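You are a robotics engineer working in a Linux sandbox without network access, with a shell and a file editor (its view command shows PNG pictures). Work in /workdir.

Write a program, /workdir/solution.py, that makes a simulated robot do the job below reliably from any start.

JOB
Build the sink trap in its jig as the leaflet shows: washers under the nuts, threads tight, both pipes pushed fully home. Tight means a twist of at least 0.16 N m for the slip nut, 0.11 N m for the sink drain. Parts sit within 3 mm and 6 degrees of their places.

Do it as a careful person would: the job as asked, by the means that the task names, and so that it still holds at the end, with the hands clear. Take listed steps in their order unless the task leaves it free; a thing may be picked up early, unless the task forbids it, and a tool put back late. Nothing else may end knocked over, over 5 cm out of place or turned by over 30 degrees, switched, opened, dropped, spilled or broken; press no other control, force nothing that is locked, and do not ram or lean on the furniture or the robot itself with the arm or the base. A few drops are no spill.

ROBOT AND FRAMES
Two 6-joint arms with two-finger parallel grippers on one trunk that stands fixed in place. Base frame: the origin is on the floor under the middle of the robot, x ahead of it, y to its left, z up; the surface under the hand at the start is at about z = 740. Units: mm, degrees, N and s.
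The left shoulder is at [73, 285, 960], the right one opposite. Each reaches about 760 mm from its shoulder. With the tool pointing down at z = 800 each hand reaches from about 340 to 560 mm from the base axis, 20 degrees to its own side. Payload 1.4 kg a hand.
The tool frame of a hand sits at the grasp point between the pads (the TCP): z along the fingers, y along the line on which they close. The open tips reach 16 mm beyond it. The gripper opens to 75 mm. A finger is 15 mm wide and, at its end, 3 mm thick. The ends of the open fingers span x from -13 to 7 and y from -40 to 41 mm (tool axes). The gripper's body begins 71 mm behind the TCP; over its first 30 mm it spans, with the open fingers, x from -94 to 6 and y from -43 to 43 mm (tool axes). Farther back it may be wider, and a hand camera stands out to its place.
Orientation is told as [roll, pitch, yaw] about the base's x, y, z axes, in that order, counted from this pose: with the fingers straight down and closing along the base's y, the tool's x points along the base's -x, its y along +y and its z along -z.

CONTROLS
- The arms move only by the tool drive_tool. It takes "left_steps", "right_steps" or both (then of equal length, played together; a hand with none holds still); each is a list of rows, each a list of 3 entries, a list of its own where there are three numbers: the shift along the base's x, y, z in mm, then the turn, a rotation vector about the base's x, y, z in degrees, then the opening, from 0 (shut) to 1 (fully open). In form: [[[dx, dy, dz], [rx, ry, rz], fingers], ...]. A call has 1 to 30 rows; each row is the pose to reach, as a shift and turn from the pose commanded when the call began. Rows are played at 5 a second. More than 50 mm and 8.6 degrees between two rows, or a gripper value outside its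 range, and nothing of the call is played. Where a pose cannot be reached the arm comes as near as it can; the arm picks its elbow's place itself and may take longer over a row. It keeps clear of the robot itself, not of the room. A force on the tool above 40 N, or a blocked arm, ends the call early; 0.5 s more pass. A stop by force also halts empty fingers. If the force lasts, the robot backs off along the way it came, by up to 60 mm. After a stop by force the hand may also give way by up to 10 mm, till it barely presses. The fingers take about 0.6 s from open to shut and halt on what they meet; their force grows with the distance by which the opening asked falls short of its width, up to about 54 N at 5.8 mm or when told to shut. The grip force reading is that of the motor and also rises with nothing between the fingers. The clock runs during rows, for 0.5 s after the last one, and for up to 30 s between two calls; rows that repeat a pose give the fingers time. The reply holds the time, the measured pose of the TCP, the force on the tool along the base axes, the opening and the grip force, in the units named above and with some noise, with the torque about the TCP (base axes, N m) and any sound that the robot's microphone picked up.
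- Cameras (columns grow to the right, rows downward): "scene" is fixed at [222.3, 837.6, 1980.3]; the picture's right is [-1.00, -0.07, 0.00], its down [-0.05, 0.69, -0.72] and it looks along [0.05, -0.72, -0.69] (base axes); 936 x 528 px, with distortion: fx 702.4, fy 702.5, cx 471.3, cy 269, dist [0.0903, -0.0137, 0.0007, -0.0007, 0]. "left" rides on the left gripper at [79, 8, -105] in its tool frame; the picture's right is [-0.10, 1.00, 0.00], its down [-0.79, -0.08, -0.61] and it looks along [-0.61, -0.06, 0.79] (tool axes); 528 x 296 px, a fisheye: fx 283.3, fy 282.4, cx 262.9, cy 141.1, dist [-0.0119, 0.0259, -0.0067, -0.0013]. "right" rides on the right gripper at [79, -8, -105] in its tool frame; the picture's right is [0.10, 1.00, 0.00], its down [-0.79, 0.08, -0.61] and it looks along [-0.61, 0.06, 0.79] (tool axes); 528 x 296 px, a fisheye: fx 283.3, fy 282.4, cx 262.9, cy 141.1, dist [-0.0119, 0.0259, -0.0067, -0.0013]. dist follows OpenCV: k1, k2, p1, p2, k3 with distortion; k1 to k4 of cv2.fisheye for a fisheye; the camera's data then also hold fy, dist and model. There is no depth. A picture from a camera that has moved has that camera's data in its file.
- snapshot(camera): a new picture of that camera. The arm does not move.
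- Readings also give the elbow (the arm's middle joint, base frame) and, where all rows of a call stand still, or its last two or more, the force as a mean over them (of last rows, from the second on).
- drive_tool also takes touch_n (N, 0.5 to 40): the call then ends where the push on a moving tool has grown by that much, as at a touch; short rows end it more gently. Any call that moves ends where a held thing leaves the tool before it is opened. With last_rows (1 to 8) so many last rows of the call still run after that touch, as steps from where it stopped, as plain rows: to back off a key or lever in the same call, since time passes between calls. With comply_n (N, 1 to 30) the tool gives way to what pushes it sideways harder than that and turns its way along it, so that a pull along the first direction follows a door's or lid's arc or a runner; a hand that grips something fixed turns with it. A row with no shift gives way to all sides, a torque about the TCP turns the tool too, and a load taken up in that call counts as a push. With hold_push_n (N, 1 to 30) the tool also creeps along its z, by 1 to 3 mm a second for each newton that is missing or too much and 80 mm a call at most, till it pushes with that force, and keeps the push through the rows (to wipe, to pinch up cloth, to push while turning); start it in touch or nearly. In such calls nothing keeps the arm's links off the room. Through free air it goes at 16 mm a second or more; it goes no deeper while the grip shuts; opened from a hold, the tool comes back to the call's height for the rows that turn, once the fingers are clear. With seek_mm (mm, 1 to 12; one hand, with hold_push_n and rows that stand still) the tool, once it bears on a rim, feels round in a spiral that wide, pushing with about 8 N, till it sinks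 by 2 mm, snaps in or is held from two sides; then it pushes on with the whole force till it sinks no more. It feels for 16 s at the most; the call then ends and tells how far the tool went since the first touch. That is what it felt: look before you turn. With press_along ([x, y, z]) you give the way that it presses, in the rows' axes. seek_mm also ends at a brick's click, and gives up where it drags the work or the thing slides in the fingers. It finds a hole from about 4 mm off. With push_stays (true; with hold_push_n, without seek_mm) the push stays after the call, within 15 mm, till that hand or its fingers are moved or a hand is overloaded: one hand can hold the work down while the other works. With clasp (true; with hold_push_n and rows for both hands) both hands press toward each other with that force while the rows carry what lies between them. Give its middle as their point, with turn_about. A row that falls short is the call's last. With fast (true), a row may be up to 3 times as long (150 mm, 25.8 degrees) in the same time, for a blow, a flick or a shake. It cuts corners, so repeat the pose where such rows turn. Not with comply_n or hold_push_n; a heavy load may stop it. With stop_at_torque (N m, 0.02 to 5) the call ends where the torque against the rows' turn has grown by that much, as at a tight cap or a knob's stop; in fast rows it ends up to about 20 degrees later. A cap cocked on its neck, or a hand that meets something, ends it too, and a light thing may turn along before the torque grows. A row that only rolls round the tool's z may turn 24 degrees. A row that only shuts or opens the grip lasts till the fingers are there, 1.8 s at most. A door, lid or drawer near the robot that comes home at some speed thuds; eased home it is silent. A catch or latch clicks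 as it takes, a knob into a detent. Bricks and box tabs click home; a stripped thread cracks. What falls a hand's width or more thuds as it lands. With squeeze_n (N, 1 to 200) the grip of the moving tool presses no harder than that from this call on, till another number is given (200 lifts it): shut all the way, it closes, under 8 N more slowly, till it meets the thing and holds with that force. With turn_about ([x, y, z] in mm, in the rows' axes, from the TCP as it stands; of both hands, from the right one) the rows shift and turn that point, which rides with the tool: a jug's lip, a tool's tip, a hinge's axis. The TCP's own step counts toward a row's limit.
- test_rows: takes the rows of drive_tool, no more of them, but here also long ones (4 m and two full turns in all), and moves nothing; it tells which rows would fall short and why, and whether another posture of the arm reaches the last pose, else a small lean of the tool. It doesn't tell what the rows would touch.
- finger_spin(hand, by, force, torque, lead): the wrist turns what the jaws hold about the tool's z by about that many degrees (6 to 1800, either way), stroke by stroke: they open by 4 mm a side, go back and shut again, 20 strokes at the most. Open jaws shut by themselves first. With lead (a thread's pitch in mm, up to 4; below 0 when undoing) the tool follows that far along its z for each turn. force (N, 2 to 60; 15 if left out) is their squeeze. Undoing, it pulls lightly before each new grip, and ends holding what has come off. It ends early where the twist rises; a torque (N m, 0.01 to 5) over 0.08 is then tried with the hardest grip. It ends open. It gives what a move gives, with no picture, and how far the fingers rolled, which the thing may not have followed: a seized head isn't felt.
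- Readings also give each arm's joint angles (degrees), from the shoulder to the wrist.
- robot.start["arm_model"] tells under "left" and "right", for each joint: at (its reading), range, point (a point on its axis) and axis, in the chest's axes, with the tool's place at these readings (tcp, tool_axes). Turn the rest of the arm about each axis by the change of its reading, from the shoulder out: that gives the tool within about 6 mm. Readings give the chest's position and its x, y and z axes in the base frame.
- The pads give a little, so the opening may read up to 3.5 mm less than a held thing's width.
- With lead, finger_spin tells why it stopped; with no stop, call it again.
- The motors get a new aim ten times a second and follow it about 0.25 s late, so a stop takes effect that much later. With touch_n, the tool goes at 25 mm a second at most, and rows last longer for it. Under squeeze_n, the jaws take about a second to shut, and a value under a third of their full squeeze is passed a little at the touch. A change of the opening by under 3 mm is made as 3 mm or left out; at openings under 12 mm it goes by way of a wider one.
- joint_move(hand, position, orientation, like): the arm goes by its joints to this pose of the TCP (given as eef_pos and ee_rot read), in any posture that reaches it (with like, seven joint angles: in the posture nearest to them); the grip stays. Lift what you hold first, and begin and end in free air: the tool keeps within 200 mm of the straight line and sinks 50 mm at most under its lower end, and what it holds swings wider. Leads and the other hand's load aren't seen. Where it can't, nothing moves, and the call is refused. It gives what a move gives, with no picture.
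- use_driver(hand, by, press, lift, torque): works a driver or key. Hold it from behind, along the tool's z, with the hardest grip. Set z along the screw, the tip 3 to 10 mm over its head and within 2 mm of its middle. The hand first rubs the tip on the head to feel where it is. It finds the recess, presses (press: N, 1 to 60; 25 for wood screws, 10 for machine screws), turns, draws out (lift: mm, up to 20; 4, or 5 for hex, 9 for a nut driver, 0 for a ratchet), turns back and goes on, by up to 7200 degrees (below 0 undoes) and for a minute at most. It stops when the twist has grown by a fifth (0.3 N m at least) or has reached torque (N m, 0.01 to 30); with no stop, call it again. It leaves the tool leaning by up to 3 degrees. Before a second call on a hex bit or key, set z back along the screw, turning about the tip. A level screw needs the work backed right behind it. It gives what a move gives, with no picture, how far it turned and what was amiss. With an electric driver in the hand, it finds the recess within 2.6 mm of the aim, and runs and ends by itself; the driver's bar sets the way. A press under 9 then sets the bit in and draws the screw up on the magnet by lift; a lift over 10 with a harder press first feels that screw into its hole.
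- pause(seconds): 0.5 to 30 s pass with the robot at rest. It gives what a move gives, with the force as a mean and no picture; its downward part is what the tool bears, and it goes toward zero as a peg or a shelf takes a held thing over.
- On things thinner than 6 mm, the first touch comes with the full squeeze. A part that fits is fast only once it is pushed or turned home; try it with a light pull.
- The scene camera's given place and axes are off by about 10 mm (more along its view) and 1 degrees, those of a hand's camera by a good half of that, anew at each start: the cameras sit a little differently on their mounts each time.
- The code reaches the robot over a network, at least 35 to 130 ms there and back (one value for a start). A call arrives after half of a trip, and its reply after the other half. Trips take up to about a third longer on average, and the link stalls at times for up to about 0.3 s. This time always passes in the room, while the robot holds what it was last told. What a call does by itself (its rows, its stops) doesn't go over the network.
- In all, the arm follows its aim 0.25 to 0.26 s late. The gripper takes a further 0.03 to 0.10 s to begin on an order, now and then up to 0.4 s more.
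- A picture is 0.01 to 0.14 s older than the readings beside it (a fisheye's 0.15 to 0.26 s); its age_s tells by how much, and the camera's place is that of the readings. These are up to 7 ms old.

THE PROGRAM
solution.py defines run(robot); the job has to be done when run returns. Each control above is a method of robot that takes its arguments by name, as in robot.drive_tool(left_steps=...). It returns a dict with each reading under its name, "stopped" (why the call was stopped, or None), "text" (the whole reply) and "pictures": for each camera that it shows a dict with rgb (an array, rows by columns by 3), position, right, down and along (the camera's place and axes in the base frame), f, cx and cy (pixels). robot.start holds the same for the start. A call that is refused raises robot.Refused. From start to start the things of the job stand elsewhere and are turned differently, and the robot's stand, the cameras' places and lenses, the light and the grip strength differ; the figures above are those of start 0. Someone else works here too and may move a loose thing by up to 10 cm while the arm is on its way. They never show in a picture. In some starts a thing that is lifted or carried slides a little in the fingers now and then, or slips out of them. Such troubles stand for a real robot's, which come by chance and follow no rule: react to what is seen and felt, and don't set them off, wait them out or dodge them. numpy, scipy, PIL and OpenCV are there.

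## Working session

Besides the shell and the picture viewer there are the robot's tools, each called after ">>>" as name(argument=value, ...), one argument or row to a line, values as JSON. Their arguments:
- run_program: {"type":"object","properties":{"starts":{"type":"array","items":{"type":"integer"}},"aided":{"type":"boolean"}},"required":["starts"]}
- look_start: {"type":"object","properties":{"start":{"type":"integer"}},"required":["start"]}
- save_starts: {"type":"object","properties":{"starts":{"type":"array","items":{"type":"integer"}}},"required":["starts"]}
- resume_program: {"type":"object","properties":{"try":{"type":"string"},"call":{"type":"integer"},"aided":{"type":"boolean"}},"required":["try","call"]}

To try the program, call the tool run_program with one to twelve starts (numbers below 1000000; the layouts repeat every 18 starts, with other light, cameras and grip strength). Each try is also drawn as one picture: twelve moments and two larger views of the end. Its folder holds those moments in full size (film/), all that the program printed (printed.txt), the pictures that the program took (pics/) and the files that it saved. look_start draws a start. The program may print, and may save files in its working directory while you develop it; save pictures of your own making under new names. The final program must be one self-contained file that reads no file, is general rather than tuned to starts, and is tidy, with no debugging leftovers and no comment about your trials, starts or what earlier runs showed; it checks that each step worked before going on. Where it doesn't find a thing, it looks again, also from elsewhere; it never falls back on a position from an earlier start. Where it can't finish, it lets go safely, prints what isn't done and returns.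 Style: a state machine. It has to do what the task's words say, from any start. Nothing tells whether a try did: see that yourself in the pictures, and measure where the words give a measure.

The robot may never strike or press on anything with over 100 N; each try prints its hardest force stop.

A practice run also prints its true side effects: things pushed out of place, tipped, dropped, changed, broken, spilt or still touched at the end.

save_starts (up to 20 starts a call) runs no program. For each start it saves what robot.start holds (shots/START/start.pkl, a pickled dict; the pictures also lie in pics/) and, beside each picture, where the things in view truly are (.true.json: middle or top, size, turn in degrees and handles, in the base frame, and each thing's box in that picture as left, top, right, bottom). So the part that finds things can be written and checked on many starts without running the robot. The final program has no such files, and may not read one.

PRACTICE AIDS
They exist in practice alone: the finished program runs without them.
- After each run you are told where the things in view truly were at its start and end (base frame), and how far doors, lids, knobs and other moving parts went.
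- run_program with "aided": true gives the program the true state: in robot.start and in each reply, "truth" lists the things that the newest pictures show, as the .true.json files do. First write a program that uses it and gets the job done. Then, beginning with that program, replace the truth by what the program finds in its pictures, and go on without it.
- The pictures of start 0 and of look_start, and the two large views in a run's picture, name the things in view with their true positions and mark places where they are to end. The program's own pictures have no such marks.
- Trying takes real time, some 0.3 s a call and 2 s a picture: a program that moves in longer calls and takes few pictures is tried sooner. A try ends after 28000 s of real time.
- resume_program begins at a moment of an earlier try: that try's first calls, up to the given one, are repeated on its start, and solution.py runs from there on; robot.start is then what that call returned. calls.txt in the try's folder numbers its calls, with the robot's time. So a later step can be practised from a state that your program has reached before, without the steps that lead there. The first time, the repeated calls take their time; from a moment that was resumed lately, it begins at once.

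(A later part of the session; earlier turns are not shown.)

```bash
cd /workdir; cat src/m_bench.py src/n_route.py
```

```text
# ---------------------------------------------------------------- the bench: what stands where, and getting about

BALL_POINTS = np.vstack([np.eye(3), -np.eye(3)])
PARKED = HOME + [-30.0, 0, 0, 0, 0, 0]


class Bench:
    def __init__(self, robot):
        self.arms = []
        self.arms += [Arm(robot, 'left', self.arms), Arm(robot, 'right', self.arms)]
        self.chance = np.random.default_rng(0)
        self.jig = Thing('jig', JIG, BROWN, is_round=False)
        self.leaflet = Thing('leaflet', LEAFLET)
        self.board = Thing('peg board', BOARD, WOOD, is_round=False)
        self.pegs = Thing('pegs', PEGS)
        self.unseen = Thing('whatever stands on the table', Shape([Box((-2000, -2000, 0), (2000, 2000, 75))], (0, 0, 0), 3000),
                            pose=shift(0, 0, TABLE_Z))
        self.parts = make_parts(self.jig)
        self.bare_spots = np.zeros((0, 3))
        self.sightings, self.pictures = [], []

    def things(self, *without):
        """All that stands on the table at a known place."""
        without += tuple(arm.held for arm in self.arms)
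        return [thing for thing in [self.jig, self.leaflet, self.board, self.pegs, self.unseen] + self.parts
                if thing.pose is not None and thing not in without]

    def obstacles(self, arm, *without, as_parked=False):
        """What an arm has to keep clear of; as_parked takes the other arm to be out of the way if its hand is empty."""
        other = arm.other
        if as_parked and other.held is None:
            return self.things(*without) + [TRUNK] + self.parked_arm(other)
        return self.things(*without) + [TRUNK] + ball_things(arm_balls(other, other.joints(), tool_balls(other)))

    @functools.lru_cache(maxsize=None)
    def parked_arm(self, arm):
        return ball_things(arm_balls(arm, PARKED, hand_balls(arm.side, FULL_OPENING)))

    @functools.lru_cache(maxsize=None)
    def meeting_places(self, arm, count=30000):
        """Poses of the tool, between the two arms, in which it could hold out a part, with their costs."""
        tools = shift(self.chance.uniform([260, -170, 880], [520, 170, 1130], (count, 3)))
        tools[:, :3, :3] = Rotation.from_quat(self.chance.normal(size=(count, 4))).as_matrix()
        costs = posture_cost(arm.links.joints(tools), 10)
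        usable = np.flatnonzero(costs < 28)[:2500]
        return tools[usable], costs[usable]

    def free_spots(self, part, aside, count=8):
        """Places on the bare table, spread out and near the robot, where a part could be put down."""
        spots, others = self.bare_spots, self.things(part)
        room = np.min([other.distance(spots + 8 * UP) - (70 if other is self.jig else 35) for other in others + [TRUNK]], 0)
        ranges = np.array([np.linalg.norm((spots - arm.links.base)[:, :2], axis=1) for arm in self.arms])
        costs = np.where(room > part.shape.radius, np.abs(ranges - 420).min(0) + (0.2 if aside else 1) * ranges.max(0), np.inf)
        chosen = []
        while len(chosen) < count and np.isfinite(costs).any():
            chosen.append(spots[np.argmin(costs)])
            costs[np.linalg.norm(spots - chosen[-1], axis=1) < 75] = np.inf
        return chosen

    def room(self, arm, q, as_parked=False):
        return gaps(arm_balls(arm, q, tool_balls(arm)), self.obstacles(arm, as_parked=as_parked))

    # -- moving

    def go(self, arm, q):
        """Take an arm through free air to true joint angles."""
        arm.drift = np.zeros(6)
        for _ in range(3):
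            path = find_path(arm, arm.joints(), q, tool_balls(arm), self.obstacles(arm), self.chance)
            if path is not None:
                break
        else:
            raise Trouble('there is no free way for the %s arm' % arm.name)
        for via in path:
            before = arm.q
            if arm.follow(arm.eased(arm.q, arm.readings_for(via)), rest=int(via is path[-1])):
                raise Trouble('the %s arm was stopped on its way' % arm.name)
        arm.learn_lag(np.abs(arm.q - before) > 3)
        if not arm.in_step and self.room(arm, q) > 30:
            arm.jump(arm.q)

    def park(self, arm):
        if arm.held is None and travel(arm.joints(), PARKED) > 60:
            self.go(arm, PARKED)

    # -- looking

    def look(self, arm):
        picture = arm.look()
        self.label(picture)
        self.pictures = self.pictures[-70:] + [picture]
        return picture

    def screens(self, arm, *without):
        """What may hide things from an arm's camera."""
        other, camera = arm.other, (arm.tool() @ arm.seat)[:3, 3]
        hand = moved_balls(other.tool(), hand_balls(other.side, other.opening)) + [0, 0, 0, 3.0]
        things = self.things(self.unseen, self.leaflet, self.pegs, *without) + [ball_thing(hand)]
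        return [thing for thing in things if norm(thing.middle - camera) < thing.shape.radius + 260]

    def label(self, picture):
        """Class a picture's pixels by colour, leaving out the white of the leaflet, the jig's labels and the robot."""
        picture.hues = colours(picture)
        picture.kind = picture.hues.copy()
        into, other = inv(picture.pose), picture.arm.other
        for thing, faces in ((self.jig, JIG_LABELS), (self.leaflet, [LEAFLET_FACE])):
            for face in faces if thing.pose is not None else ():
                picture.paint(picture.kind, apply(into @ thing.pose, face), UNKNOWN)
        balls = moved_balls(into, arm_balls(other, other.true_joints(picture.other_q), hand_balls(other.side, FULL_OPENING)))
        for ball in balls[balls[:, 2] > 2 * balls[:, 3]]:
            radius = 1.15 * picture.focal[0] * ball[3] / norm(ball[:3])
            cv2.circle(picture.kind, np.round(picture.project(ball[:3])).astype(int), int(radius) + 2, UNKNOWN, -1)

    def recalibrate(self):
        self.jig.pose = calibrate(self.arms, self.sightings, self.jig.pose)
        for picture in self.pictures:
            picture.place()

    def best_view(self, arm, Q, costs, target):
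        """The cheapest of the viewpoints that has room and a free line of sight, with its cost."""
        for batch in np.array_split(np.argsort(costs)[:400], 16):
            for i in batch[self.room(arm, Q[batch], True) > ROOMY + 8] if len(batch) else ():
                eye = (arm.links.tool(Q[i]) @ arm.seat)[:3, 3]
                sight = np.linspace(target + 35 * unit(eye - target), eye, 40)
                if all(thing.distance(sight).min() > 9 for thing in self.things(self.unseen) if norm(thing.middle - target) > 30):
                    return costs[i], arm, Q[i]
        return np.inf, arm, None

    def look_at(self, target, arms=None, seen=(), near=170.0):
        """Take a close picture of a point, from a side from which the pictures `seen` do not show it."""
        options = []
        for arm in arms or self.arms:
            Q, ranges = viewpoints(arm, target, near, near + 280, 8, self.chance)
            sides = unit((arm.links.tool(Q) @ arm.seat)[:, :3, 3] - target)
            costs = ranges + 0.1 * travel(arm.q, Q) + 150 * np.maximum(0.6 - sides[:, 2], 0)
            for picture in seen:
                costs += 500 * np.maximum(0.55 - np.linalg.norm(sides - unit(picture.pose[:3, 3] - target), axis=1), 0)
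            options.append(self.best_view(arm, Q, costs, target))
        _, arm, q = min(options, key=lambda option: option[0])
        if q is None:
            return None
        self.park(arm.other)
        self.go(arm, q)
        return self.look(arm)

    def sweep(self, look):
        """Swing each arm over the table, high up, taking pictures."""
        for arm in self.arms:
            self.park(arm.other)
            for k, azimuth in enumerate(range(-40 if arm.side < 0 else -100, 61, 20)):
                q = np.array([azimuth, -16, 112, 62, 90, 0.0] if k % 2 else [azimuth, 0, 103, 84, 90, 0.0])
                if self.room(arm, q) > ROOMY + 5:
                    self.go(arm, q)
                    look(arm)

    # -- the jig and the arms' calibration

    def find_jig(self):
        for arm in self.arms:
            if seat_camera(arm, [p for p in self.pictures if p.arm is arm]) < 0.7:
                raise Trouble('the %s camera does not show its own fingers' % arm.name)
        for picture in self.pictures:
            picture.place()
        found = [(*search_jig(picture), picture) for picture in self.pictures]
        support, sighting, picture = max(found, key=lambda one: one[0])
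        if support < 0.62:
            raise Trouble('the jig was not found')
        self.jig.pose = picture.pose @ sighting.T
        self.sightings = [sighting for support, sighting, picture in found
                          if support > 0.62 and norm((picture.pose @ sighting.T - self.jig.pose)[:3, 3]) < 90]
        self.recalibrate()
        for picture in self.pictures:
            self.label(picture)
        self.leaflet.pose = find_leaflet(self.calibrated_pictures(), self.jig.pose)

    def calibrated_pictures(self):
        return [p for p in self.pictures if any(sighting.arm is p.arm for sighting in self.sightings)]

    def study_jig(self, arm, count=7):
        """Look at the jig in postures that differ as much as they can, to learn how the arm stands."""
        self.park(arm.other)
        target = self.jig.middle
        Q, ranges = viewpoints(arm, target, 230, 640, 14, self.chance, 8000)
        for _ in range(count if len(Q) else 0):
            used = [sighting.q for sighting in self.sightings if sighting.arm is arm] + [arm.q]
            q = self.best_view(arm, Q, 0.25 * ranges - cdist(Q * [1.5, 1.5, 1.5, 1, 1, 1], np.multiply(used, [1.5, 1.5, 1.5, 1, 1, 1])).min(1), target)[2]
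            if q is None:
                break
            self.go(arm, q)
            picture = self.look(arm)
            T = inv(picture.pose) @ self.jig.pose
            outline = Outline(picture, JIG, T, spacing=5)
            guesses = [(U, ((8, 6, 4), (3, 2))) for U in slid(outline, T, 40 if len(used) < 4 else 15, 2)] if outline.count > 30 else []
            support, sighting = sight_jig(picture, guesses)
            if support < 0.62:
                support, sighting = search_jig(picture)
            if support > 0.62:
                self.sightings.append(sighting)
                self.jig.pose = calibrate(self.arms, self.sightings, self.jig.pose)

    # -- the parts

    def find_board(self, pictures):
        """Find the peg board, whose pegs face the same way as the jig's labels."""
        self.identify([self.board], pictures)
        if self.board.pose is not None:
            self.pegs.pose = self.board.pose @ rot_z(0 if self.board.pose[:3, 0] @ self.jig.pose[:3, 0] > 0 else 180)

    def note_bare_table(self, pictures):
        view = TopView(pictures, TABLE, self.jig.pose, 0, 150)
        bare = cv2.erode((view.map > 0).astype(np.uint8), np.ones((31, 31), np.uint8), borderValue=0) > 0
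        self.bare_spots = view.points[::7, ::7][bare[::7, ::7]]

    def level_for(self, thing, point):
        """The height over the table at which a thing would rest at this point: on a peg, the board or the jig's plate."""
        bases = [(self.pegs, 22.0)] * (thing.colour in (BLUE, RED)) + [(self.board, 14.0), (self.jig, 10.1)]
        for base, height in bases:
            if base in self.things(thing) and base.distance(np.array([[point[0], point[1], TABLE_Z + height - 3]]))[0] < 0:
                return height
        return 0.0

    def top_view(self, pictures, colour):
        view = TopView(pictures, colour, self.jig.pose, 20 if colour in (BLUE, RED) else 15, 330)
        for thing in self.things(self.unseen, self.jig, self.board, self.pegs):
            view.erase(thing, 8)
        return view

    def judge(self, thing, guess, pictures, reach=20.0, least=0.25):
        """Fit a loose thing from a guess. Its score suffers if it would hover, or sink into something."""
        others = self.things(self.unseen, self.leaflet, thing)
        score, pose = locate(thing, guess, pictures, [other for other in others if other is not self.pegs], reach, least)
        skin = apply(pose, thing.shape.surface(3.0))
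        gap = gaps(np.hstack([skin, 0 * skin[:, :1]]), others)
        return score - 0.015 * max(abs(gap) - 5, 0), pose

    def grounded(self, thing, pose):
        """A fitted pose set right in tilt and height, as far as the thing evidently lies flat on something."""
        middle, up = apply(pose, thing.shape.middle), pose[2, :3]
        for tilt in thing.tilts:
            normal = rot_x(tilt)[2, :3]
            if thing.is_round:
                normal = apply(rot_z(heading(up) - heading(normal)), normal)
            if angle_between(up, normal) < 6:
                pose = about(middle, swing(pose[:3, :3] @ normal, UP)) @ pose
                break
        skin = apply(pose, thing.shape.surface(1.5))
        lowest = skin[skin[:, 2] < skin[:, 2].min() + 0.7].mean(0)
        drop = skin[:, 2].min() - TABLE_Z - self.level_for(thing, lowest)
        return shift(0, 0, -drop * (abs(drop) < 10)) @ pose

    def polish(self, thing, score, pose, pictures):
        """Try to better a weak fit by starting again from poses near it."""
        for _ in range(30):
            if score > 0.72:
                break
            jolt = nudge(self.chance.normal(size=6) * [4, 4, 3, 12, 12, 15] * self.chance.uniform(0.3, 1.3))
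            guess = about(apply(pose, thing.shape.middle), jolt) @ pose
            score, pose = max((score, pose), self.judge(thing, guess, pictures, 12.0), key=lambda fitted: fitted[0])
        return score, pose

    def identify(self, wanted, pictures):
        """Set the poses of those wanted things that the pictures show."""
        views, found = {colour: self.top_view(pictures, colour) for colour in {thing.colour for thing in wanted}}, []
        for kind in {thing.shape: thing for thing in wanted}.values():
            for tilt in kind.tilts:
                for guess in views[kind.colour].places_for(kind, tilt, 2 if kind.shape.radius > 60 else 3 + len(wanted)):
                    score, pose = self.judge(kind, shift(0, 0, self.level_for(kind, apply(guess, kind.shape.middle))) @ guess, pictures)
                    found.append((score - 0.04 * (tilt != kind.tilts[0]), pose, kind.shape))

        def is_vacant(pose, shape):
            return all(np.mean(part.distance(apply(pose, shape.surface(8.0))) < 6) < 0.25 for part in self.parts if part in self.things())

        tried = []
        for score, pose, shape in sorted(found, key=lambda one: -one[0]):
            thing = next((thing for thing in wanted if thing.shape is shape and thing.pose is None), None)
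            if thing and score > 0.25 and tried.count(shape) < 4 and is_vacant(pose, shape):
                tried.append(shape)
                if shape.radius < 60:
                    score, pose = self.polish(thing, score, pose, pictures)
                if score > (0.52 if shape.radius < 60 else 0.45):
                    thing.pose = self.grounded(thing, pose)

    def look_closer(self, pictures, times):
        """Take close pictures of whatever the pictures show that is not accounted for. Returns them."""
        view, taken = self.top_view(pictures, NEUTRAL), []
        disc = stencil(plane_grid(*[np.arange(-17, 18)] * 2, 0).reshape(-1, 3)[:, :2] * 0.9, view.CELL, 12)
        spots = [T[:3, 3] + 18 * UP for score, T in view.best_places(lambda yaw: disc, [0], 12, 42) if score > 0.22]
        for spot in sorted(spots, key=lambda spot: -spot[1]):
            near = [p for p in taken if norm(p.pose[:3, 3] - spot) < 260 and p.shows(p.pixels(spot + 25 * BALL_POINTS)).all()]
            for _ in range(times - len(near)):
                picture = self.look_at(spot, seen=near)
                if picture is not None:
                    near.append(picture)
                    taken.append(picture)
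        return taken


# ---------------------------------------------------------------- how a part gets from where it is to where it goes

BACK_OFF, LIFT = 45.0, 30.0
Move = collections.namedtuple('Move', 'kind arm tool grip width opening', defaults=(None,) * 4)


def posture_cost(q, least=5.0):
    """How awkward joint angles are; infinite within `least` degrees of a limit."""
    margin = joint_margin(q)
    cost = (2 * np.maximum(15 - margin, 0) + 0.6 * np.maximum(80 - q[..., 2], 0) + 1.2 * np.maximum(62 - q[..., 2], 0)
            + 0.2 * np.abs(q[..., 4] - 90) + 0.04 * np.abs(q[..., 5]))
    return np.where(margin > least, cost, np.inf)


def drawn_back(tool, distance=BACK_OFF):
    return tool @ shift(np.multiply.outer(distance, -UP))


class Route:
    """Plans the picks, hand-overs and rests on the table that bring one part home, or out of the way."""
    PICK, PASS, PUT, DOUBT = 30.0, 110.0, 70.0, 12.0

    def __init__(self, bench, part, aside=False, shunned=()):
        self.bench, self.part, self.aside, self.shunned = bench, part, aside, shunned
        self.things = bench.things(part) + [TRUNK]
        self.grips, self.widths, self.costs = part.grips, part.widths, part.grip_costs
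        self.holder = next((arm for arm in bench.arms if arm.held is part), None)
        if self.holder:
            self.grips = np.concatenate([self.grips, [inv(self.holder.hold)]])
            self.widths, self.costs = np.append(self.widths, self.holder.width), np.append(self.costs, 0.0)
        self.rests = self.resting_places() + [part.pose]
        self.goal = part.goal()
        self.homing = {arm: self.homing_costs(arm) for arm in bench.arms}

    def plan(self):
        start = (self.holder, len(self.grips) - 1) if self.holder else (None, -1)
        return cheapest_route(start, self.moves, lambda state: state == 'home' or (self.aside and state[0] is None and state[1] >= 0), 900)

    def resting_places(self):
        part, places = self.part, []
        for spot in self.bench.free_spots(part, self.aside):
            for tilt in part.tilts[:1] if part.is_round else part.tilts:
                yaws = range(0, 360, 45) if tilt % 180 else [0]
                places += [shift(spot) @ rot_z(yaw) @ part.resting(tilt) for yaw in yaws]
        return places

    def is_held(self, arm, g):
        """Whether this is the grip that the arm has now, which is judged more mildly."""
        return self.holder is arm and g == len(self.grips) - 1

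    # -- what is in reach

    def reach_costs(self, arm, pose, away, g=slice(None), stroke=0.0):
        """Costs, by grip and spin, of holding the part at a pose, moving it by `away` and drawing the hand back."""
        tools = pose @ self.part.spins @ self.grips[g][..., None, :, :]
        least = 2.0 if self.is_held(arm, g) else 5.0
        cost = posture_cost(arm.links.joints(tools), least)
        usable = np.isfinite(cost)
        further = [shift(away) @ tools[usable], drawn_back(tools[usable])]
        if stroke:
            further.append(pose @ rot_z(-stroke) @ inv(pose) @ tools[usable])
        cost[usable] = (cost[usable] + sum(posture_cost(arm.links.joints(T), least) for T in further)) / (1 + len(further))
        return tools, cost

    def homing_cost(self, arm, g=slice(None)):
        """As reach_costs, for the part's place; grips are dearer the less the camera sees of the joint."""
        part = self.part
        tools, cost = self.reach_costs(arm, self.goal, -part.run * self.goal[:3, :3] @ part.way, g, part.stroke)
        seen = apply(inv(self.grips[g] @ arm.seat), [part.mouth + 12 * part.way])[..., 0, :]
        off = np.degrees(np.arctan2(np.abs(seen[..., :2]), seen[..., 2:])) - [30, 20]
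        aslant = np.degrees(np.arccos(np.clip(np.abs(self.grips[g][..., :3, 2] @ part.way), 0, 1)))
        return tools, cost + (3 * np.maximum(off, 0).sum(-1) + 0.4 * np.maximum(aslant - 25, 0) + self.costs[g])[..., None]

    def homing_costs(self, arm):
        costs = self.homing_cost(arm)[1].min(1)
        if self.holder is arm:
            costs[-1] = self.homing_cost(arm, len(costs) - 1)[1].min()
        return costs + (np.inf if self.aside else 0.0)

    def estimate(self, arm):
        """For each grip, a guess of the cost still to come."""
        best = min(costs.min() for costs in self.homing.values())
        return np.full(len(self.grips), self.PUT) if self.aside else np.minimum(self.homing[arm], best + self.PASS + 25)

    # -- what has room

    def room_for(self, arm, tool, pose, width, away, least):
        """Test a grip on the part at a pose. Returns a cost and the opening with which to come or go, or None."""
        things = self.things + self.bench.parked_arm(arm.other)
        carried = arm.links.joints(shift(np.outer([0, 0.3, 0.6, 1], away)) @ tool)
        if gaps(arm_balls(arm, carried, hand_balls(arm.side, width + 3)), things).min() < least:
            return None
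        if gaps(arm_balls(arm, carried[-1], load_balls(self.part, inv(tool) @ pose)), things) < 1.0:
            return None
        things = things + [Thing('itself', self.part.shape, pose=pose)]
        empty, best = arm.links.joints(drawn_back(tool, np.linspace(0, BACK_OFF, 7))), None
        for play in (22, 14, 8):
            opening = min(width + play, FULL_OPENING)
            balls = arm_balls(arm, empty, hand_balls(arm.side, opening))
            gap = gaps(balls, things)
            if gap.min() > least and gap[-1] > 8:
                bulk = gaps(balls[:, balls[0, :, 3] > 7], things).min()
                cost = 4 * max(5 - gap.min(), 0) + 3 * max(12 - bulk, 0) + 0.5 * (22 - play)
                best = min(best or (np.inf,), (cost, opening)) if bulk > 4 else best
        return best

    def test(self, kind, arm, g, pose):
        away = LIFT * UP if kind != 'place' else -self.part.run * pose[:3, :3] @ self.part.way
        tools, costs = self.homing_cost(arm, g) if kind == 'place' else self.reach_costs(arm, pose, away, g)
        costs = costs + sum(60 * np.exp(-np.linalg.norm(arm.links.joints(tools) - q, axis=-1) / 15) for q in self.shunned)
        results, least = [], -2.5 if self.is_held(arm, g) else 0.7
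        for s in np.argsort(costs)[:18:1 if self.part.is_round and kind == 'pick' else 3]:
            room = self.room_for(arm, tools[s], pose, self.widths[g], away, least) if np.isfinite(costs[s]) else None
            if room:
                move = Move(kind, arm, tools[s], inv(pose) @ tools[s] if kind == 'pick' else self.grips[g], self.widths[g], room[1])
                results.append((costs[s] - costs.min() + room[0] - self.DOUBT, move))
                if room[0] < 15 or len(results) > 3:
                    break
        return min(results, key=lambda result: result[0], default=None)

    def test_pass(self, giver, g, h):
        """Find where the giver, with grip g, can hold out the part for the other hand to take with grip h."""
        taker, options = giver.other, []
        openings = [min(self.widths[k] + 20, FULL_OPENING) for k in (g, h)]
        for spin in self.part.spins[::3]:
            across = inv(self.grips[g]) @ spin @ self.grips[h]
            backs = np.linspace(0, BACK_OFF, 4)
            apart = min(ball_gap(moved_balls(drawn_back(across, backs), hand_balls(taker.side, openings[1])), hand_balls(giver.side, self.widths[g])),
                        ball_gap(moved_balls(drawn_back(IDENTITY, backs), hand_balls(giver.side, openings[0])),
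                                 moved_balls(across, hand_balls(taker.side, self.widths[h]))))
            if apart > 5:
                tools, costs = self.bench.meeting_places(giver)
                costs = costs + posture_cost(taker.links.joints(tools @ across), 8) + 3 * max(14 - apart, 0)
                options += [(costs[i], tools[i], across, spin) for i in np.argsort(costs)[:10] if np.isfinite(costs[i])]
        for cost, tool, across, spin in sorted(options, key=lambda option: option[0])[:14]:
            giving, taking = giver.links.joints(drawn_back(tool, backs)), taker.links.joints(drawn_back(tool @ across, backs))
            if min(joint_margin(giving).min(), joint_margin(taking).min()) < 5:
                continue
            load = load_balls(self.part, inv(self.grips[g]))
            first, second = arm_balls(giver, giving, hand_balls(giver.side, 75)), arm_balls(taker, taking, hand_balls(taker.side, 75))
            bulky = first[0, :, 3] > 20
            if (min(gaps(balls, self.things).min() for balls in (first, second, moved_balls(tool, load))) > 30
                    and min(ball_gap(first[:, bulky], second[0]), ball_gap(second[:, bulky], first[0])) > 20):
                return cost - 25 - self.DOUBT, Move('pass', taker, tool, spin @ self.grips[h], self.widths[h], openings[1])
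        return None

    def moves(self, state):
        arm, k = state
        if arm is None:
            for arm in self.bench.arms:
                costs, rest = self.reach_costs(arm, self.rests[k], LIFT * UP)[1].min(1) + self.costs, self.estimate(arm)
                for g in np.flatnonzero(np.isfinite(costs[:len(self.part.grips)])):
                    yield self.PICK + costs[g] + self.DOUBT, rest[g], (arm, g), functools.partial(self.test, 'pick', arm, g, self.rests[k])
            return
        if np.isfinite(self.homing[arm][k]):
            yield self.homing[arm][k] + self.DOUBT, 0.0, 'home', functools.partial(self.test, 'place', arm, k, self.goal)
        if self.part.passable and not self.aside:
            rest = self.estimate(arm.other)[:len(self.part.grips)]
            for h in np.argsort(rest + self.bench.chance.uniform(0, 30, len(rest)))[:150]:
                if np.isinf(self.homing[arm.other][h]) or self.can_place(arm.other, h):
                    yield self.PASS + 25 + self.costs[h] + self.DOUBT, rest[h], (arm.other, h), functools.partial(self.test_pass, arm, k, h)
        rest = 0.0 if self.aside else self.PICK + min(self.estimate(arm).min(), self.estimate(arm.other).min()) + 25
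        costs = self.reach_costs(arm, np.array(self.rests[:-1])[:, None], LIFT * UP, k)[1].min(1) if len(self.rests) > 1 else []
        for r in np.flatnonzero(np.isfinite(costs)):
            yield self.PUT + costs[r] + self.DOUBT, rest, (None, r), functools.partial(self.test, 'put', arm, k, self.rests[r])

    @functools.lru_cache(maxsize=None)
    def can_place(self, arm, g):
        return self.test('place', arm, g, self.goal) is not None
```

```bash
cd /workdir; cat src/o_gauge.py src/p_handle.py src/q_mate.py src/r_job.py
```

```text
# ---------------------------------------------------------------- watching a hand at work

LOOSE = np.array([4.0, 4.0, 1.0, 2.0, 2.0, 3.0])  # doubts about a pose: shift, then turn
DROPPED = np.array([1.5, 1.5, 2.5, 4.0, 4.0, 1.5])
HANDED = np.array([4.0, 4.0, 4.0, 2.0, 2.0, 2.0])
GRIPPED = np.array([1.5, 0.3, 1.5, 0.7, 3.0, 0.7])


class Gauge:
    """Follows, picture by picture, how a hand and the part in it stand toward a target.

    It corrects the arm's joint angles, the pose of the part in the hand, and those of the target and all it sits on.
    """
    DRIFT = np.array([0.2, 0.25, 0.25, 0.5, 0.5, 0.5])

    def __init__(self, bench, arm, target=None, doubt=None):
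        self.bench, self.arm, self.target = bench, arm, target
        self.doubts = {arm.held: GRIPPED} if arm.held else {}
        while isinstance(target, Part):
            self.doubts[target] = doubt if target is self.target and doubt is not None else target.play
            target = target.base if target.fitted else None
        self.first_doubt = np.diag(np.concatenate([self.DRIFT, *self.doubts.values()]) ** 2)
        self.doubt, self.support = self.first_doubt, {}

    def watched(self):
        standing = [self.bench.jig] + [part for part in self.bench.parts if part.fitted]
        return list(dict.fromkeys((standing if self.target in standing else []) + list(self.doubts)))

    def pose_of(self, thing, nudges):
        """A thing's pose once the nudges are made; a held thing's is in the tool's frame."""
        T = nudges.get(thing, IDENTITY)
        if thing is self.arm.held:
            return T @ self.arm.hold
        if isinstance(thing, Part) and thing.fitted:
            return self.pose_of(thing.base, nudges) @ thing.local @ about(thing.pivot, T)
        return about(thing.middle, T) @ thing.pose

    def look(self, touched=False):
        """Take a picture and learn from it. Returns the share of each thing's outline that it bears out."""
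        arm, watched = self.arm, self.watched()
        picture = self.bench.look(arm)
        q = arm.true_joints(picture.q, picture.lead)
        screens = in_camera(picture, self.bench.screens(arm, *watched))

        def nudges_of(x):
            return dict(zip(self.doubts, map(nudge, x[6:].reshape(-1, 6))))

        def poses_of(x):
            into, nudges = inv(arm.links.tool(q + x[:6]) @ arm.seat), nudges_of(x)
            return [(inv(arm.seat) if thing is arm.held else into) @ self.pose_of(thing, nudges) for thing in watched]

        def outlines_at(x):
            placed = [(thing.shape, T) for thing, T in zip(watched, poses_of(x))]
            return [Outline(picture, *one, screens + [other for other in placed if other is not one]) for one in placed]

        def attempt(outlines, reaches, forgetting):
            prior = np.linalg.inv(self.doubt + forgetting * self.first_doubt)
            x, _ = fit(poses_of, outlines, prior, reaches)
            outlines = outlines_at(x)
            x, information = fit(poses_of, outlines, prior, (2, 2), x)
            return {thing: outline.support(T) for thing, outline, T in zip(watched, outlines, poses_of(x))}, x, information, outlines

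        def merit(support, x, information, outlines):
            weights = [np.sqrt(outline.count) * (1.0 if thing in self.doubts else 0.5) + 1e-6 for thing, outline in zip(watched, outlines)]
            return np.average(list(support.values()), weights=weights)

        first = outlines_at(np.zeros(len(self.doubt)))
        attempts = [attempt(first, (4, 3), 0.6 if touched else 0.06)]
        if any(attempts[0][0][thing] < 0.88 * self.support.get(thing, 1.0) for thing in (self.target, arm.held) if thing):
            attempts += [attempt(first, reaches, 1.0) for reaches in ((7, 5, 3), (12, 9, 6, 4))]
        self.support, x, information, outlines = attempts[np.argmax([merit(*one) - 0.03 * k for k, one in enumerate(attempts)])]
        note('gauge', self, picture, outlines, poses_of(x), x)
        self.doubt, arm.drift = np.linalg.inv(information), arm.drift + x[:6]
        for thing, pose in reversed([(thing, self.pose_of(thing, nudges_of(x))) for thing in self.doubts]):
            if thing is arm.held:
                arm.hold = pose
            else:
                thing.pose = pose
        return self.support


# ---------------------------------------------------------------- taking, handing over and putting down

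def checked(stopped, doing):
    if stopped:
        raise Trouble('the hand was stopped while %s' % doing)


def likeness(part, pose, like):
    """A part's pose; a round part's is spun to be like another."""
    return spun(pose, like) if part.is_round else pose


def stand_off(bench, move):
    """Bring a hand, opened as planned, to where it begins to reach for a part."""
    arm = move.arm
    arm.grip(move.opening)
    bench.go(arm, arm.links.joints(drawn_back(move.tool)))


def reach_in(bench, part, move, planned, doubt):
    """From the stand-off, put the open fingers round the part, watching it on the way."""
    arm = move.arm
    gauge = Gauge(bench, arm, part, doubt)
    aim = Aim(PAD, UP, across=1.6 * part.leeway, along=part.leeway, tilt=2.0, spin=2.0)

    def goal():
        return likeness(part, part.pose, planned) @ move.grip

    play = (move.opening - move.width) / 2
    for back in (22.0, 8.0):
        checked(arm.glide(drawn_back(goal(), back)), 'reaching for the ' + part.name)
        arm.settle(drawn_back(goal(), back), Aim(PAD, arm.tool()[:3, 2], across=0.4 * play, along=4.0, tilt=3.0))
        if gauge.look()[part] < 0.35:
            raise Trouble('the %s is not where it was' % part.name)
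    arm.settle(goal(), aim)
    gauge.look()
    left = arm.settle(goal(), aim)
    note('reached', arm, left, difference(arm.tool(), goal()))


def close_on(part, move):
    """Shut the fingers on the part and note how it lies in them."""
    arm = move.arm
    hold = inv(arm.tool()) @ part.pose
    arm.grip(0.0, part.squeeze)
    note('closed', arm, move.width)
    if not move.width - 7 < arm.opening < move.width + 4:
        raise Trouble('the fingers did not close on the ' + part.name)
    slip = as_nudge(likeness(part, hold, inv(move.grip)) @ move.grip) * [1, 0, 1, 0, 1, 0]
    arm.held, arm.hold, arm.width = part, nudge(slip) @ inv(move.grip), move.width


def check_hold(bench, arm):
    """Make sure that the part is still in the hand, and see how it lies there."""
    part = arm.held
    if arm.opening < arm.width - 9 or Gauge(bench, arm).look()[part] < 0.35:
        raise Trouble('the %s has slipped' % part.name)


def let_go(arm, opening):
    """Open the hand and draw it back."""
    part = arm.held
    arm.grip(opening)
    arm.held = None
    checked(arm.glide(drawn_back(arm.tool())), 'leaving the ' + part.name)


def pick(bench, part, move):
    arm, planned = move.arm, part.pose
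    bench.park(arm.other)
    stand_off(bench, move)
    score, pose = bench.judge(part, part.pose, [bench.look(arm)])
    note('spotted', part, score, pose)
    if score < 0.45:
        raise Trouble('the %s is not where it was' % part.name)
    part.pose = pose
    reach_in(bench, part, move, planned, LOOSE)
    close_on(part, move)
    checked(arm.glide(shift(LIFT * UP) @ arm.tool()), 'lifting the ' + part.name)
    check_hold(bench, arm)


def hand_over(bench, part, move):
    taker, giver = move.arm, move.arm.other
    bench.park(taker)
    bench.go(giver, giver.links.joints(move.tool))
    check_hold(bench, giver)
    part.pose = planned = giver.tool() @ giver.hold
    stand_off(bench, move._replace(tool=planned @ move.grip))
    Gauge(bench, taker, part, HANDED).look()
    reach_in(bench, part, move, planned, HANDED)
    close_on(part, move)
    let_go(giver, min(giver.width + 20, FULL_OPENING))
    check_hold(bench, taker)
    bench.park(giver)


def put(bench, part, move):
    arm, rest = move.arm, move.tool @ inv(move.grip)
    bench.park(arm.other)
    bench.go(arm, arm.links.joints(shift(LIFT * UP) @ move.tool))
    check_hold(bench, arm)
    goal = likeness(part, rest, arm.tool() @ arm.hold) @ inv(arm.hold)
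    checked(arm.glide(shift(4 * UP) @ goal), 'putting down the ' + part.name)
    arm.settle(shift(4 * UP) @ goal, Aim(PAD, across=3))
    checked(arm.glide(shift(-1.5 * UP) @ goal, pace=4), 'putting down the ' + part.name)
    part.pose = rest
    let_go(arm, move.opening)


# ---------------------------------------------------------------- fitting a part

class Mating:
    """A hand that brings the part in it to its place. Depths count along the way in, and are zero at home."""

    def __init__(self, bench, part, move):
        self.bench, self.part, self.move, self.arm = bench, part, move, move.arm
        self.like = move.tool @ inv(move.grip)
        self.gauge = Gauge(bench, self.arm, part.base)

    def home(self):
        return likeness(self.part, self.part.goal(), self.like)

    def way(self):
        return self.home()[:3, :3] @ self.part.way

    def pose(self):
        return self.arm.tool() @ self.arm.hold

    def mouth(self):
        return apply(self.pose(), self.part.mouth)

    def offset(self):
        """The part's depth, how far it is off to the side, and its tilt."""
        off, way = self.mouth() - apply(self.home(), self.part.mouth), self.way()
        return off @ way, norm(np.cross(off, way)), angle_between(self.pose()[:3, :3] @ self.part.way, way)

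    def tool_at(self, depth):
        return shift(depth * self.way()) @ self.home() @ inv(self.arm.hold)

    def aim(self, across, along):
        part = self.part
        return Aim(apply(self.arm.hold, part.mouth), self.way(), across, along, tilt=1.5, spin=8.0 if part.is_round else 1.5)

    def hover(self, depth, across, along):
        return self.arm.settle(self.tool_at(depth), self.aim(across, along))

    def advance(self, depth, force=0.0, step=2.5, across=0.5, patience=2):
        """Work the part in by taps till it is at a depth or goes no farther. Returns the depth reached."""
        arm, aim, idle = self.arm, self.aim(across, 0.7), 0
        deepest = here = self.offset()[0]
        while here < depth - 0.5 and idle < patience:
            miss, point = aim.miss(arm.tool(), self.tool_at(min(depth, here + step)))
            stopped = arm.tap(arm.best_change(miss, point, aim.weights), arm.load_for(point, force * self.way()), free=False)
            checked(stopped, 'fitting the ' + self.part.name)
            here = self.offset()[0]
            idle, deepest = 0 if here > deepest + 0.4 else idle + 1, max(deepest, here)
            note('mate', self, 'advance %.0f' % force)
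        return here

    def look(self, touched=False):
        support = self.gauge.look(touched)
        note('mate', self, 'look')
        if support[self.part] < 0.3:
            raise Trouble('the %s has slipped' % self.part.name)

    def bring(self):
        bench, arm = self.bench, self.arm
        bench.park(arm.other)
        bench.go(arm, arm.links.joints(self.tool_at(-self.part.run)))
        self.look()

    def line_up(self, across):
        """Bring the part to just short of where it goes in."""
        self.hover(-self.part.entry - 7, 1.2, 2.5)
        self.look()
        for _ in range(3):
            self.hover(-self.part.entry - 3, across, 1.8)
            self.look()
            if self.offset()[1] < 1.4 * across:
                break

    def enter(self, across, depth, least):
        """Get the part into its opening and toward a depth; it is in once it is `least` mm past its entry."""
        for _ in range(4):
            self.line_up(across)
            self.advance(depth, across=across, patience=3)
            self.look(True)
            if self.offset()[0] < least - self.part.entry:
                self.advance(depth, across=across, patience=3)
                self.look(True)
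            if self.offset()[0] > least - self.part.entry:
                return
        raise Trouble('the %s does not go in' % self.part.name)

    def release(self):
        """Let go and see where the part has come to rest. Returns how far it is from its place."""
        arm, part = self.arm, self.part
        arm.relax()
        part.mark(True, self.pose())
        arm.grip(self.move.opening)
        arm.held = None
        gauge = Gauge(self.bench, arm, part, DROPPED)
        for distance in (15.0, BACK_OFF - 15.0):
            checked(arm.glide(drawn_back(arm.tool(), distance)), 'leaving the ' + part.name)
            support = gauge.look()[part]
        note('released', self, support)


class Screwing:
    """A hand that turns a part down its thread, stroke by stroke. Spins are degrees about the part's axis."""
    PLAY = 13.0

    def __init__(self, bench, part, arm):
        self.bench, self.part, self.arm = bench, part, arm
        self.gauge = Gauge(bench, arm, part)
        self.grip, self.width, self.first, self.last = self.best_stroke()

    def best_stroke(self):
        """The grip, its width, and the spins between which the hand turns with the most ease."""
        arm, part, spins, options = self.arm, self.part, np.arange(0.0, 360.0, 10.0), []
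        obstacles = self.bench.obstacles(arm, part, as_parked=True)
        for grip, width, cost in zip(part.grips, part.widths, part.grip_costs):
            Q = arm.links.joints(part.pose @ rot_z(spins) @ grip)
            costs = posture_cost(Q, 8) + cost + 0.02 * travel(arm.q, Q) + 0.3 * angle_between(grip[:3, 2], -UP)
            reached = np.isfinite(costs)
            if reached.any():
                room = gaps(arm_balls(arm, Q[reached], hand_balls(arm.side, width + self.PLAY)), obstacles)
                costs[reached] += np.where(room > 2.5, 4 * np.maximum(7 - room, 0), np.inf)
            for steps in (3, 5, 7, 9):
                worst = np.max([np.roll(costs, k) for k in range(steps + 1)], 0) + 300 / steps
                options.append((worst.min(), grip, width, spins[np.argmin(worst)], spins[np.argmin(worst)] - 10 * steps))
        cost, *stroke = min(options, key=lambda option: option[0])
        note('log', 'stroke', cost, angle_between(stroke[0][:3, 2], -UP), *stroke[1:])
        if np.isinf(cost):
            raise Trouble('there is no room to turn the ' + part.name)
        return stroke

    def tool_at(self, spin):
        return self.part.pose @ rot_z(spin) @ self.grip

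    def spin(self):
        M = inv(self.part.pose) @ spun(self.part.pose, self.arm.tool() @ inv(self.grip))
        return self.first + wrap(heading(M[:3, 0]) - self.first + 40) - 40

    def swing_to(self, spin, force=None, pace=11.0):
        hub = inv(self.grip)[:3, 3]
        checked(self.arm.glide(self.tool_at(spin), pace, hub, force), 'turning the ' + self.part.name)

    def take_hold(self, spin, squeeze):
        arm = self.arm
        arm.grip(self.width + self.PLAY)
        self.swing_to(spin, pace=15.0)
        self.gauge.look(True)
        arm.settle(self.tool_at(spin), Aim(PAD, across=2.5, along=2.0, tilt=3.0, spin=10.0), tries=5)
        arm.grip(0.0, squeeze)
        if not self.width - 7 < arm.opening < self.width + 4:
            raise Trouble('the fingers did not close on the ' + self.part.name)

    def depth(self):
        return -(inv(self.part.place) @ self.part.local)[2, 3]


# ---------------------------------------------------------------- the job, as a state machine

class Job:
    """Each state is a method that returns the next state."""

    def __init__(self, robot):
        self.bench = Bench(robot)
        self.part, self.move = None, None

    def survey(self):
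        bench = self.bench
        for arm in sorted(bench.arms, key=lambda arm: abs(arm.tool()[1, 3])):
            arm.jump(PARKED)
        bench.sweep(lambda arm: bench.pictures.append(arm.look()))
        bench.find_jig()
        for arm in bench.arms:
            bench.study_jig(arm)
        bench.recalibrate()
        for picture in bench.pictures:
            bench.label(picture)
        return self.take_stock

    def take_stock(self):
        bench = self.bench
        pictures = bench.calibrated_pictures()
        bench.find_board(pictures)
        bench.identify([part for part in bench.parts if part.shape.radius > 60 or part.colour in (BLUE, RED)], pictures)
        pictures += bench.look_closer(pictures, 2)
        bench.identify([part for part in bench.parts if part.pose is None], pictures)
        bench.note_bare_table(pictures)
        bench.unseen.pose, bench.pictures = None, []
        return self.choose

    def choose(self):
        self.part = next((part for part in self.bench.parts if not part.fitted), None)
        return self.plan if self.part else None

    def plan(self):
        moves = Route(self.bench, self.part).plan()
        note('plan', self.part, moves)
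        if not moves:
            raise Trouble('no way was found to handle the ' + self.part.name)
        self.move = moves[0]
        return self.place if self.move.kind == 'place' else self.handle

    def handle(self):
        {'pick': pick, 'pass': hand_over, 'put': put}[self.move.kind](self.bench, self.part, self.move)
        return self.plan

    def place(self):
        return None
```

```bash
cd /workdir; cat dev/ck.py dev/core.py dev/last.sh dev/g.py dev/plan0.py dev/find1.py; cat src/h_calibrate.py | head -20
```

```text
from core import *
import io,sys,core,traceback
SH={k:v for k,v in globals().items() if isinstance(v,Shape)}
class P(pickle.Pickler):
    def persistent_id(s,o):
        if o is s.robot: return 'robot'
        if isinstance(o,Shape): return next((k for k,v in SH.items() if v is o),None)
class U(pickle.Unpickler):
    def persistent_load(s,k): return s.robot if k=='robot' else SH[k]
def save(o,robot,name):
    with open(name,'wb') as f: p=P(f); p.robot=robot; p.dump(o)
def restore(name,robot=None):
    with open(name,'rb') as f: u=U(f); u.robot=robot; return u.load()
class Proxy:
    def __init__(s,robot,n=0): s.r,s.n,s.start,s.Refused,s.last,s.truth=robot,n,robot.start,robot.Refused,robot.start,None
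    def __getattr__(s,k):
        def f(**a):
            s.n+=1; r=getattr(s.r,k)(**a)
            if k!='snapshot': s.last=r
            if r.get('truth'): s.truth=r['truth']
            if r.get('stopped'): log('STOPPED',k,r['stopped'])
            for key in r:
                if 'sound' in key.lower() or 'heard' in key.lower(): log('SOUND',key,r[key])
            return r
        return f
R=[None]
def log(*a):
    with open('log.txt','a') as f: print('%d'%(R[0].n if R[0] else 0),*[round(float(x),2) if isinstance(x,(float,np.floating)) else x for x in a],file=f)
def desc(m):
    if m.kind=='pass': return 'pass>%s z%d'%(m.arm.name[0],apply(m.grip,PAD)[2])
    return '%s %s z%d t%d j3=%d o%d'%(m.kind,m.arm.name[0],apply(m.grip,PAD)[2],angle_between(m.tool[:3,2],-UP),m.arm.links.joints(m.tool)[2],m.opening-m.width)
def n_gauge(g,pic,outs,poses,x):
    log('#gauge',g.arm.name[0],' '.join('%s %.2f/%d'%(t.name.split()[-1],s,o.count) for (t,s),o in zip(g.support.items(),outs)),'drift',x[:6].round(1),*[w for t,v in zip(g.doubts,x[6:].reshape(-1,6)) for w in (t.name.split()[-1],v.round(1))])
    os.makedirs('g',exist_ok=True); c=copy.copy(pic); c.arm=None
    with open('g/%d.pkl'%(R[0].n if R[0] else 0),'wb') as f: pickle.dump((c,[(t.name,T) for t,T in zip(g.support,poses)]),f)
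    cv2.imwrite('g/%d.jpg'%(R[0].n if R[0] else 0),draw(pic,list(zip(outs,poses)),3,box=((263,120),300,230))[...,::-1])
NOTES.update(gauge=n_gauge,reached=lambda a,left,d:log('  reached',left,d.round(1)),closed=lambda a,w:log('  closed',a.opening,w,R[0].last[a.name+'_grip_force']),
    spotted=lambda p,s,T:log('  spotted',p.name,s,difference(p.pose,T).round(1)),plan=lambda p,ms:log('PLAN',p.name,' | '.join(map(desc,ms)) if ms else None),log=log)
def checkpoint(job,state):
    keep=job.bench.pictures; job.bench.pictures=keep if state=='take_stock' else []
    save((job,state),R[0],'ck_%d_%s.pkl'%(R[0].n,state)); job.bench.pictures=keep
def begin(robot,ck=None):
    """ck: (try, call)"""
    if ck is None or 'time' not in robot.start or robot.start['time']==0:
        R[0]=Proxy(robot); job=Job(R[0]); return job,job.survey
    R[0]=Proxy(robot,ck[1]); f=sorted(glob.glob('/workdir/runs/%s*/ck_%d_*.pkl'%ck),key=os.path.getmtime)[-1 if len(ck)<3 else ck[2]]
    job,state=restore(f,R[0]); refresh(job,robot); return job,getattr(job,state)
def machine(job,state,until=lambda job,state:False):
    while state:
        checkpoint(job,state.__name__); log('STATE',state.__name__,job.part.name if job.part else '','t=%.0f cpu=%.0f'%(R[0].last.get('time',0),time.process_time()))
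        if until(job,state.__name__): return state
        try: state=state()
        except Trouble as e: log('TROUBLE',e); return None
        except Exception: log('CRASH',traceback.format_exc(-3)); return None

def refresh(job,robot):
    """bring a checkpoint up to the present code"""
    b=job.bench; new=Job(Proxy(robot)); nb=new.bench
    for o,n in [(job,new),(b,nb)]+list(zip(b.arms,nb.arms)):
        for k,v in n.__dict__.items(): o.__dict__.setdefault(k,v)
    for o in b.parts:
        if 'pose' in o.__dict__: o.local=o.__dict__.pop('pose'); o.was=o.fitted; o.fitted=False
    for o in b.parts:
        if o.__dict__.pop('was',False): o.mark(True,o.local)
    m=dict(zip([nb.jig]+nb.parts,[b.jig]+b.parts))
    for o,n in zip(b.parts,nb.parts):
        for k,v in n.__dict__.items():
            if k not in ('pose','local','fitted') and not (k in KEEP and k in o.__dict__): o.__dict__[k]=m.get(v,v) if isinstance(v,Thing) else v
KEEP=('base','doubt','sure')
def n_lag(a,slid):
    with open('lag.txt','a') as f: print(a.side,a.held.weight if a.held else -1,*a.q.round(2),*(a.way*slid),*(a.command-a.q).round(2),file=f)
NOTES.update(lag=n_lag)
def n_mate(m,what):
    a=m.arm; log('  ',what,'depth %.1f side %.1f tilt %.1f'%m.offset(),'F',a.force.round(0),'w %.1f'%a.opening)
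NOTES.update(mate=n_mate)
def fit_state(part):
    return as_nudge(inv(likeness(part,part.goal(),part.pose))@part.pose).round(1)

def wrench(a,point,way=0.):
    """force and torque that the tool exerts, from the leads"""
    J=a.links.jacobian(a.joints(),point); A=np.hstack([np.degrees(J[:3].T)/1000,J[3:].T])
    return np.linalg.solve(A,STIFFNESS*(a.command-a.q-a.balance(a.q)-way*a.band(a.q)))

def tru(part):
    """true centre, yaw, tilt of the nearest thing of this name; and the believed one"""
    key=part.name.split()[-1]; c=[t for t in (R[0].truth or []) if t['name'].split()[-1]==key]
    if not c: return 'unseen'
    ref=apply(part.goal(),part.shape.middle) if isinstance(part,Part) else part.middle
    t=min(c,key=lambda t:norm(np.array(t['centre'])-ref)); return '%s %s y%d t%d'%(key,' '.join('%d'%x for x in t['centre']),t['yaw'],t['tilt'])
def lead_read(a):
    r=R[0].last; J=a.links.jacobian(a.q,a.links.tool(a.q)[:3,3])
    return -(np.degrees(np.array(r[a.name+'_contact_force'])@J[:3])/1000+np.array(r[a.name+'_torque'])@J[3:])/STIFFNESS

NOTES.update(released=lambda m,s:log('  released',s,fit_state(m.part),tru(m.part)))
def auto(robot,run):
    """the checkpoint of that run whose time is the robot's"""
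    t=robot.start.get('time',0); best=None
    for d in glob.glob('/workdir/runs/%s*'%run):
        if not os.path.exists(d+'/calls.txt') or os.path.abspath(d)==os.getcwd(): continue
        for l in open(d+'/calls.txt'):
            w=l.split()
            if len(w)>2 and w[0].isdigit() and abs(float(w[1])-t)<.3 and glob.glob('%s/ck_%s_*'%(d,w[0])): best=(os.path.basename(d),int(w[0]))
    return best
import glob,os,pickle,json,time
for _f in sorted(glob.glob('/workdir/src/*.py')): exec(compile(open(_f).read(),_f,'exec'))
from lib import grid,show,zoom
np.set_printoptions(precision=2,suppress=True,linewidth=200)
def draw(pic,items,k=2,gain=1.,box=None,flip=True):
    """items: (outline, T) or (uv array, colour)"""
    im=cv2.resize(pic.rgb,None,fx=k,fy=k,interpolation=cv2.INTER_CUBIC)
    im=(255*np.clip(im/255.*gain,0,1)**.75).astype(np.uint8)
    for it in items:
        if isinstance(it[0],Outline):
            o,T=it
            if o.count<8: continue
            o.seek(T,2); e,w=o.errors(T,1.5); pts=zip(o.uv,[(0,255,0) if g else (255,0,0) for g in (abs(e)<1.2)&(w>.1)])
        else: pts=[(u,it[1]) for u in it[0]]
        for u,c in pts: cv2.circle(im,tuple(int(round(((a+.5)*k-.5)*16)) for a in u),14 if k>2 else 10,c,-1,cv2.LINE_AA,4)
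    if box is not None:
        (cx,cy),w,h=box; x0=int(np.clip(cx-w/2,0,pic.width-w)); y0=int(np.clip(cy-h/2,0,pic.height-h)); im=im[y0*k:(y0+h)*k,x0*k:(x0+w)*k]
    return np.ascontiguousarray(im[::-1,::-1]) if flip and pic.fisheye else im
from scipy.spatial import cKDTree
def refine_dims(make,D,views,free,its=4,prior=(20,20,20,5,5,5),reach=2.5,sd=2.,others=None,spacing=2.):
    """views: list of [pic,T]; T updated in place"""
    for it in range(its):
        sh=make(**D); sh2=[make(**{**D,k:D[k]+.1}) for k in free]
        H=np.eye(len(free))/sd**2; g=np.zeros(len(free)); sup=[]; es=[]
        for v in views:
            p,U=v[:2]; ot=v[2] if len(v)>2 else ()
            o=Outline(p,sh,U,ot,spacing=spacing)
            if o.count<10: continue
            x,_=fit(lambda x:[U@nudge(x)],[o],prior,(reach,2)); U=v[1]=U@nudge(x)
            o=Outline(p,sh,U,ot,spacing=spacing); sup.append(o.support(U)); o.seek(U,reach); e,w=o.errors(U,reach*.4); es.append(e[w>.3])
            eye=inv(U)[:3,3]; uv=p.project(apply(U,o.points))
            dn=lambda Q:np.sum((p.project(apply(U,Q))-uv)*o.normal,1)
            Jp=np.stack([dn(apply(nudge(1e-3*a),o.points))*1e3 for a in np.eye(6)],1); Jd=[]
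            for s2 in sh2:
                Q,A=s2.edges(eye,.25); d,i=cKDTree(np.hstack([Q,A*3])).query(np.hstack([o.points,o.along*3]))
                dd=Q[i]-o.points; dd-=o.along*np.sum(dd*o.along,1)[:,None]
                Jd.append(np.where(d<.6,dn(o.points+dd),0)/.1)
            Jd=np.stack(Jd,1); A=Jp.T@(Jp*w[:,None])+np.diag(1/np.square(prior)); B=Jp.T@(Jd*w[:,None]); K=np.linalg.solve(A,B)
            H+=Jd.T@(Jd*w[:,None])-B.T@K; g+=Jd.T@(e*w)-K.T@(Jp.T@(e*w))
        dx=-np.linalg.solve(H,g)
        for k,d in zip(free,dx): D[k]=round(float(D[k]+np.clip(d*1.3,-1,1)),2)
        print('support %.3f rms %.3f'%(np.mean(sup),np.concatenate(es).std()),{k:D[k] for k in free})
    print('sd',dict(zip(free,np.sqrt(np.diag(np.linalg.inv(H))).round(2).tolist())))
    return D
NOTES={}
def note(kind,*a):
    if kind in NOTES: NOTES[kind](*a)
#!/bin/bash
# usage: last.sh [exclude-pattern] [run]
cd /workdir/runs; n=${2:-$(ls -d [0-9]* | tail -1 | cut -c1-3)}; date +%T
for d in ${n}_*; do echo "== $d"; grep -v "#\|STATE${1:+\|$1}" $d/log.txt | cut -c1-${W:-190} | tail -${N:-70}; tail -4 $d/printed.txt | cut -c1-200; ls -t $d | grep ^ck_ | head -1; done
import sys,glob,cv2,numpy as np
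from lib import grid
d=glob.glob(f'/workdir/runs/{sys.argv[1]}*')[0]; ims=[]
for n in sys.argv[2:]:
    im=cv2.imread(f'{d}/g/{n}.jpg'); im=im[60:-110,130:-130] if len(sys.argv)>3 else im; im=np.ascontiguousarray(im); cv2.putText(im,n,(5,25),0,.8,(0,255,255),2); ims.append(im)
cv2.imwrite('/workdir/dev/v.png',grid(ims,min(len(ims),2 if len(ims)<5 else 3)))
from ck import *
def desc(p,m):
    if m.kind=='pass': return 'pass>%s z%d'%(m.arm.name[0],apply(m.grip,PAD)[2])
    return '%s %s z%d t%d j3=%d o%d'%(m.kind,m.arm.name[0],apply(m.grip,PAD)[2],angle_between(m.tool[:3,2],-UP),m.arm.links.joints(m.tool)[2],m.opening-m.width)
def plan_all(b):
    for p in b.parts:
        t=time.time(); r=Route(b,p).plan(); print('  %-11s %.1fs'%(p.name,time.time()-t),' | '.join(desc(p,m) for m in r) if r else None)
        p.pose=p.goal(); p.fitted=True
if __name__=='__main__':
  for s in sys.argv[1:]: print(s); plan_all(restore(f'plan{s}.pkl'))
from ck import *
from truth import *
def report(b,s):
    A=np.array([(u['centre'][:2],p.middle[:2]) for p in b.parts[:1]+b.parts[4:5] for u in TRUTH[s] if u['name']==p.name and p.pose is not None],float); M=cv2.estimateAffinePartial2D(A[:,0].copy(),A[:,1].copy())[0]; o=[]
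    for p in [b.board]+b.parts:
        n=p.name.split()[-1][:3]; U=[u for u in TRUTH[s] if u['name']==p.name]
        if p.pose is None: o.append(n+' MISSING'); continue
        if not U: continue
        u=min(U,key=lambda u:norm(M@np.append(u['centre'][:2],1)-p.middle[:2])); d=norm(M@np.append(u['centre'][:2],1)-p.middle[:2]); t=angle_between(p.pose[:3,2],UP)
        o.append('%s %.2f'%(n,p.score)+(' OFF%d'%d if d>(32 if n in('arm','boa') else 12) else '')+(' z%+d'%(p.middle[2]-u['centre'][2]) if abs(p.middle[2]-u['centre'][2])>5 and n!='boa' else '')+(' t%d/%d'%(t,u['tilt']) if min(abs(t-u['tilt']),abs(180-t-u['tilt']) if n=='tai' else 999)>5 else ''))
    print(s,' '.join(o))
if __name__=='__main__':
  for s in map(int,sys.argv[1:]):
    b=restore(sorted(glob.glob(f'../runs/0??_start{s}/bench.pkl'))[-1]); t=time.time(); P=b.calibrated_pictures()
    b.pegs.pose=b.board.pose=None; b.parts=mk()
    b.identify([b.board],P); b.pegs.pose=b.board.pose
    b.identify(b.parts[:5],P); b.identify(b.parts[5:],P); report(b,s); print('  time',round(time.time()-t))


# ---------------------------------------------------------------- colours and calibration

HUES = np.array([(-0.24, -0.13), (0.0, 0.0), (0.24, -0.42), (0.33, -0.24), (-0.3, 0.28), (0.7, -0.1)], np.float32)


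def colours(picture):
    """Each pixel's colour class, with the grey gripper as the white balance."""
    light = np.log(cv2.GaussianBlur(picture.rgb.astype(np.float32), (0, 0), 0.8) + 4)
    hue = np.dstack([light[..., 0] - light[..., 1], light[..., 2] - light[..., 1]])
    hue -= np.median(hue[picture.whole & ~picture.free], 0)
    kind = np.argmin(np.sum((hue[:, :, None] - HUES) ** 2, -1), -1).astype(np.uint8)
    table = light[..., 1][(kind == TABLE) & picture.free]
    light = light[..., 1] - np.median(table if len(table) > 500 else light[..., 1])
    timber = (kind == WOOD) | (kind == BROWN)
    kind[timber] = np.where(light[timber] - 0.8 * (hue[..., 1][timber] + 0.33) > -0.15, WOOD, BROWN)
    kind[~picture.free] = UNKNOWN
    return kind
```

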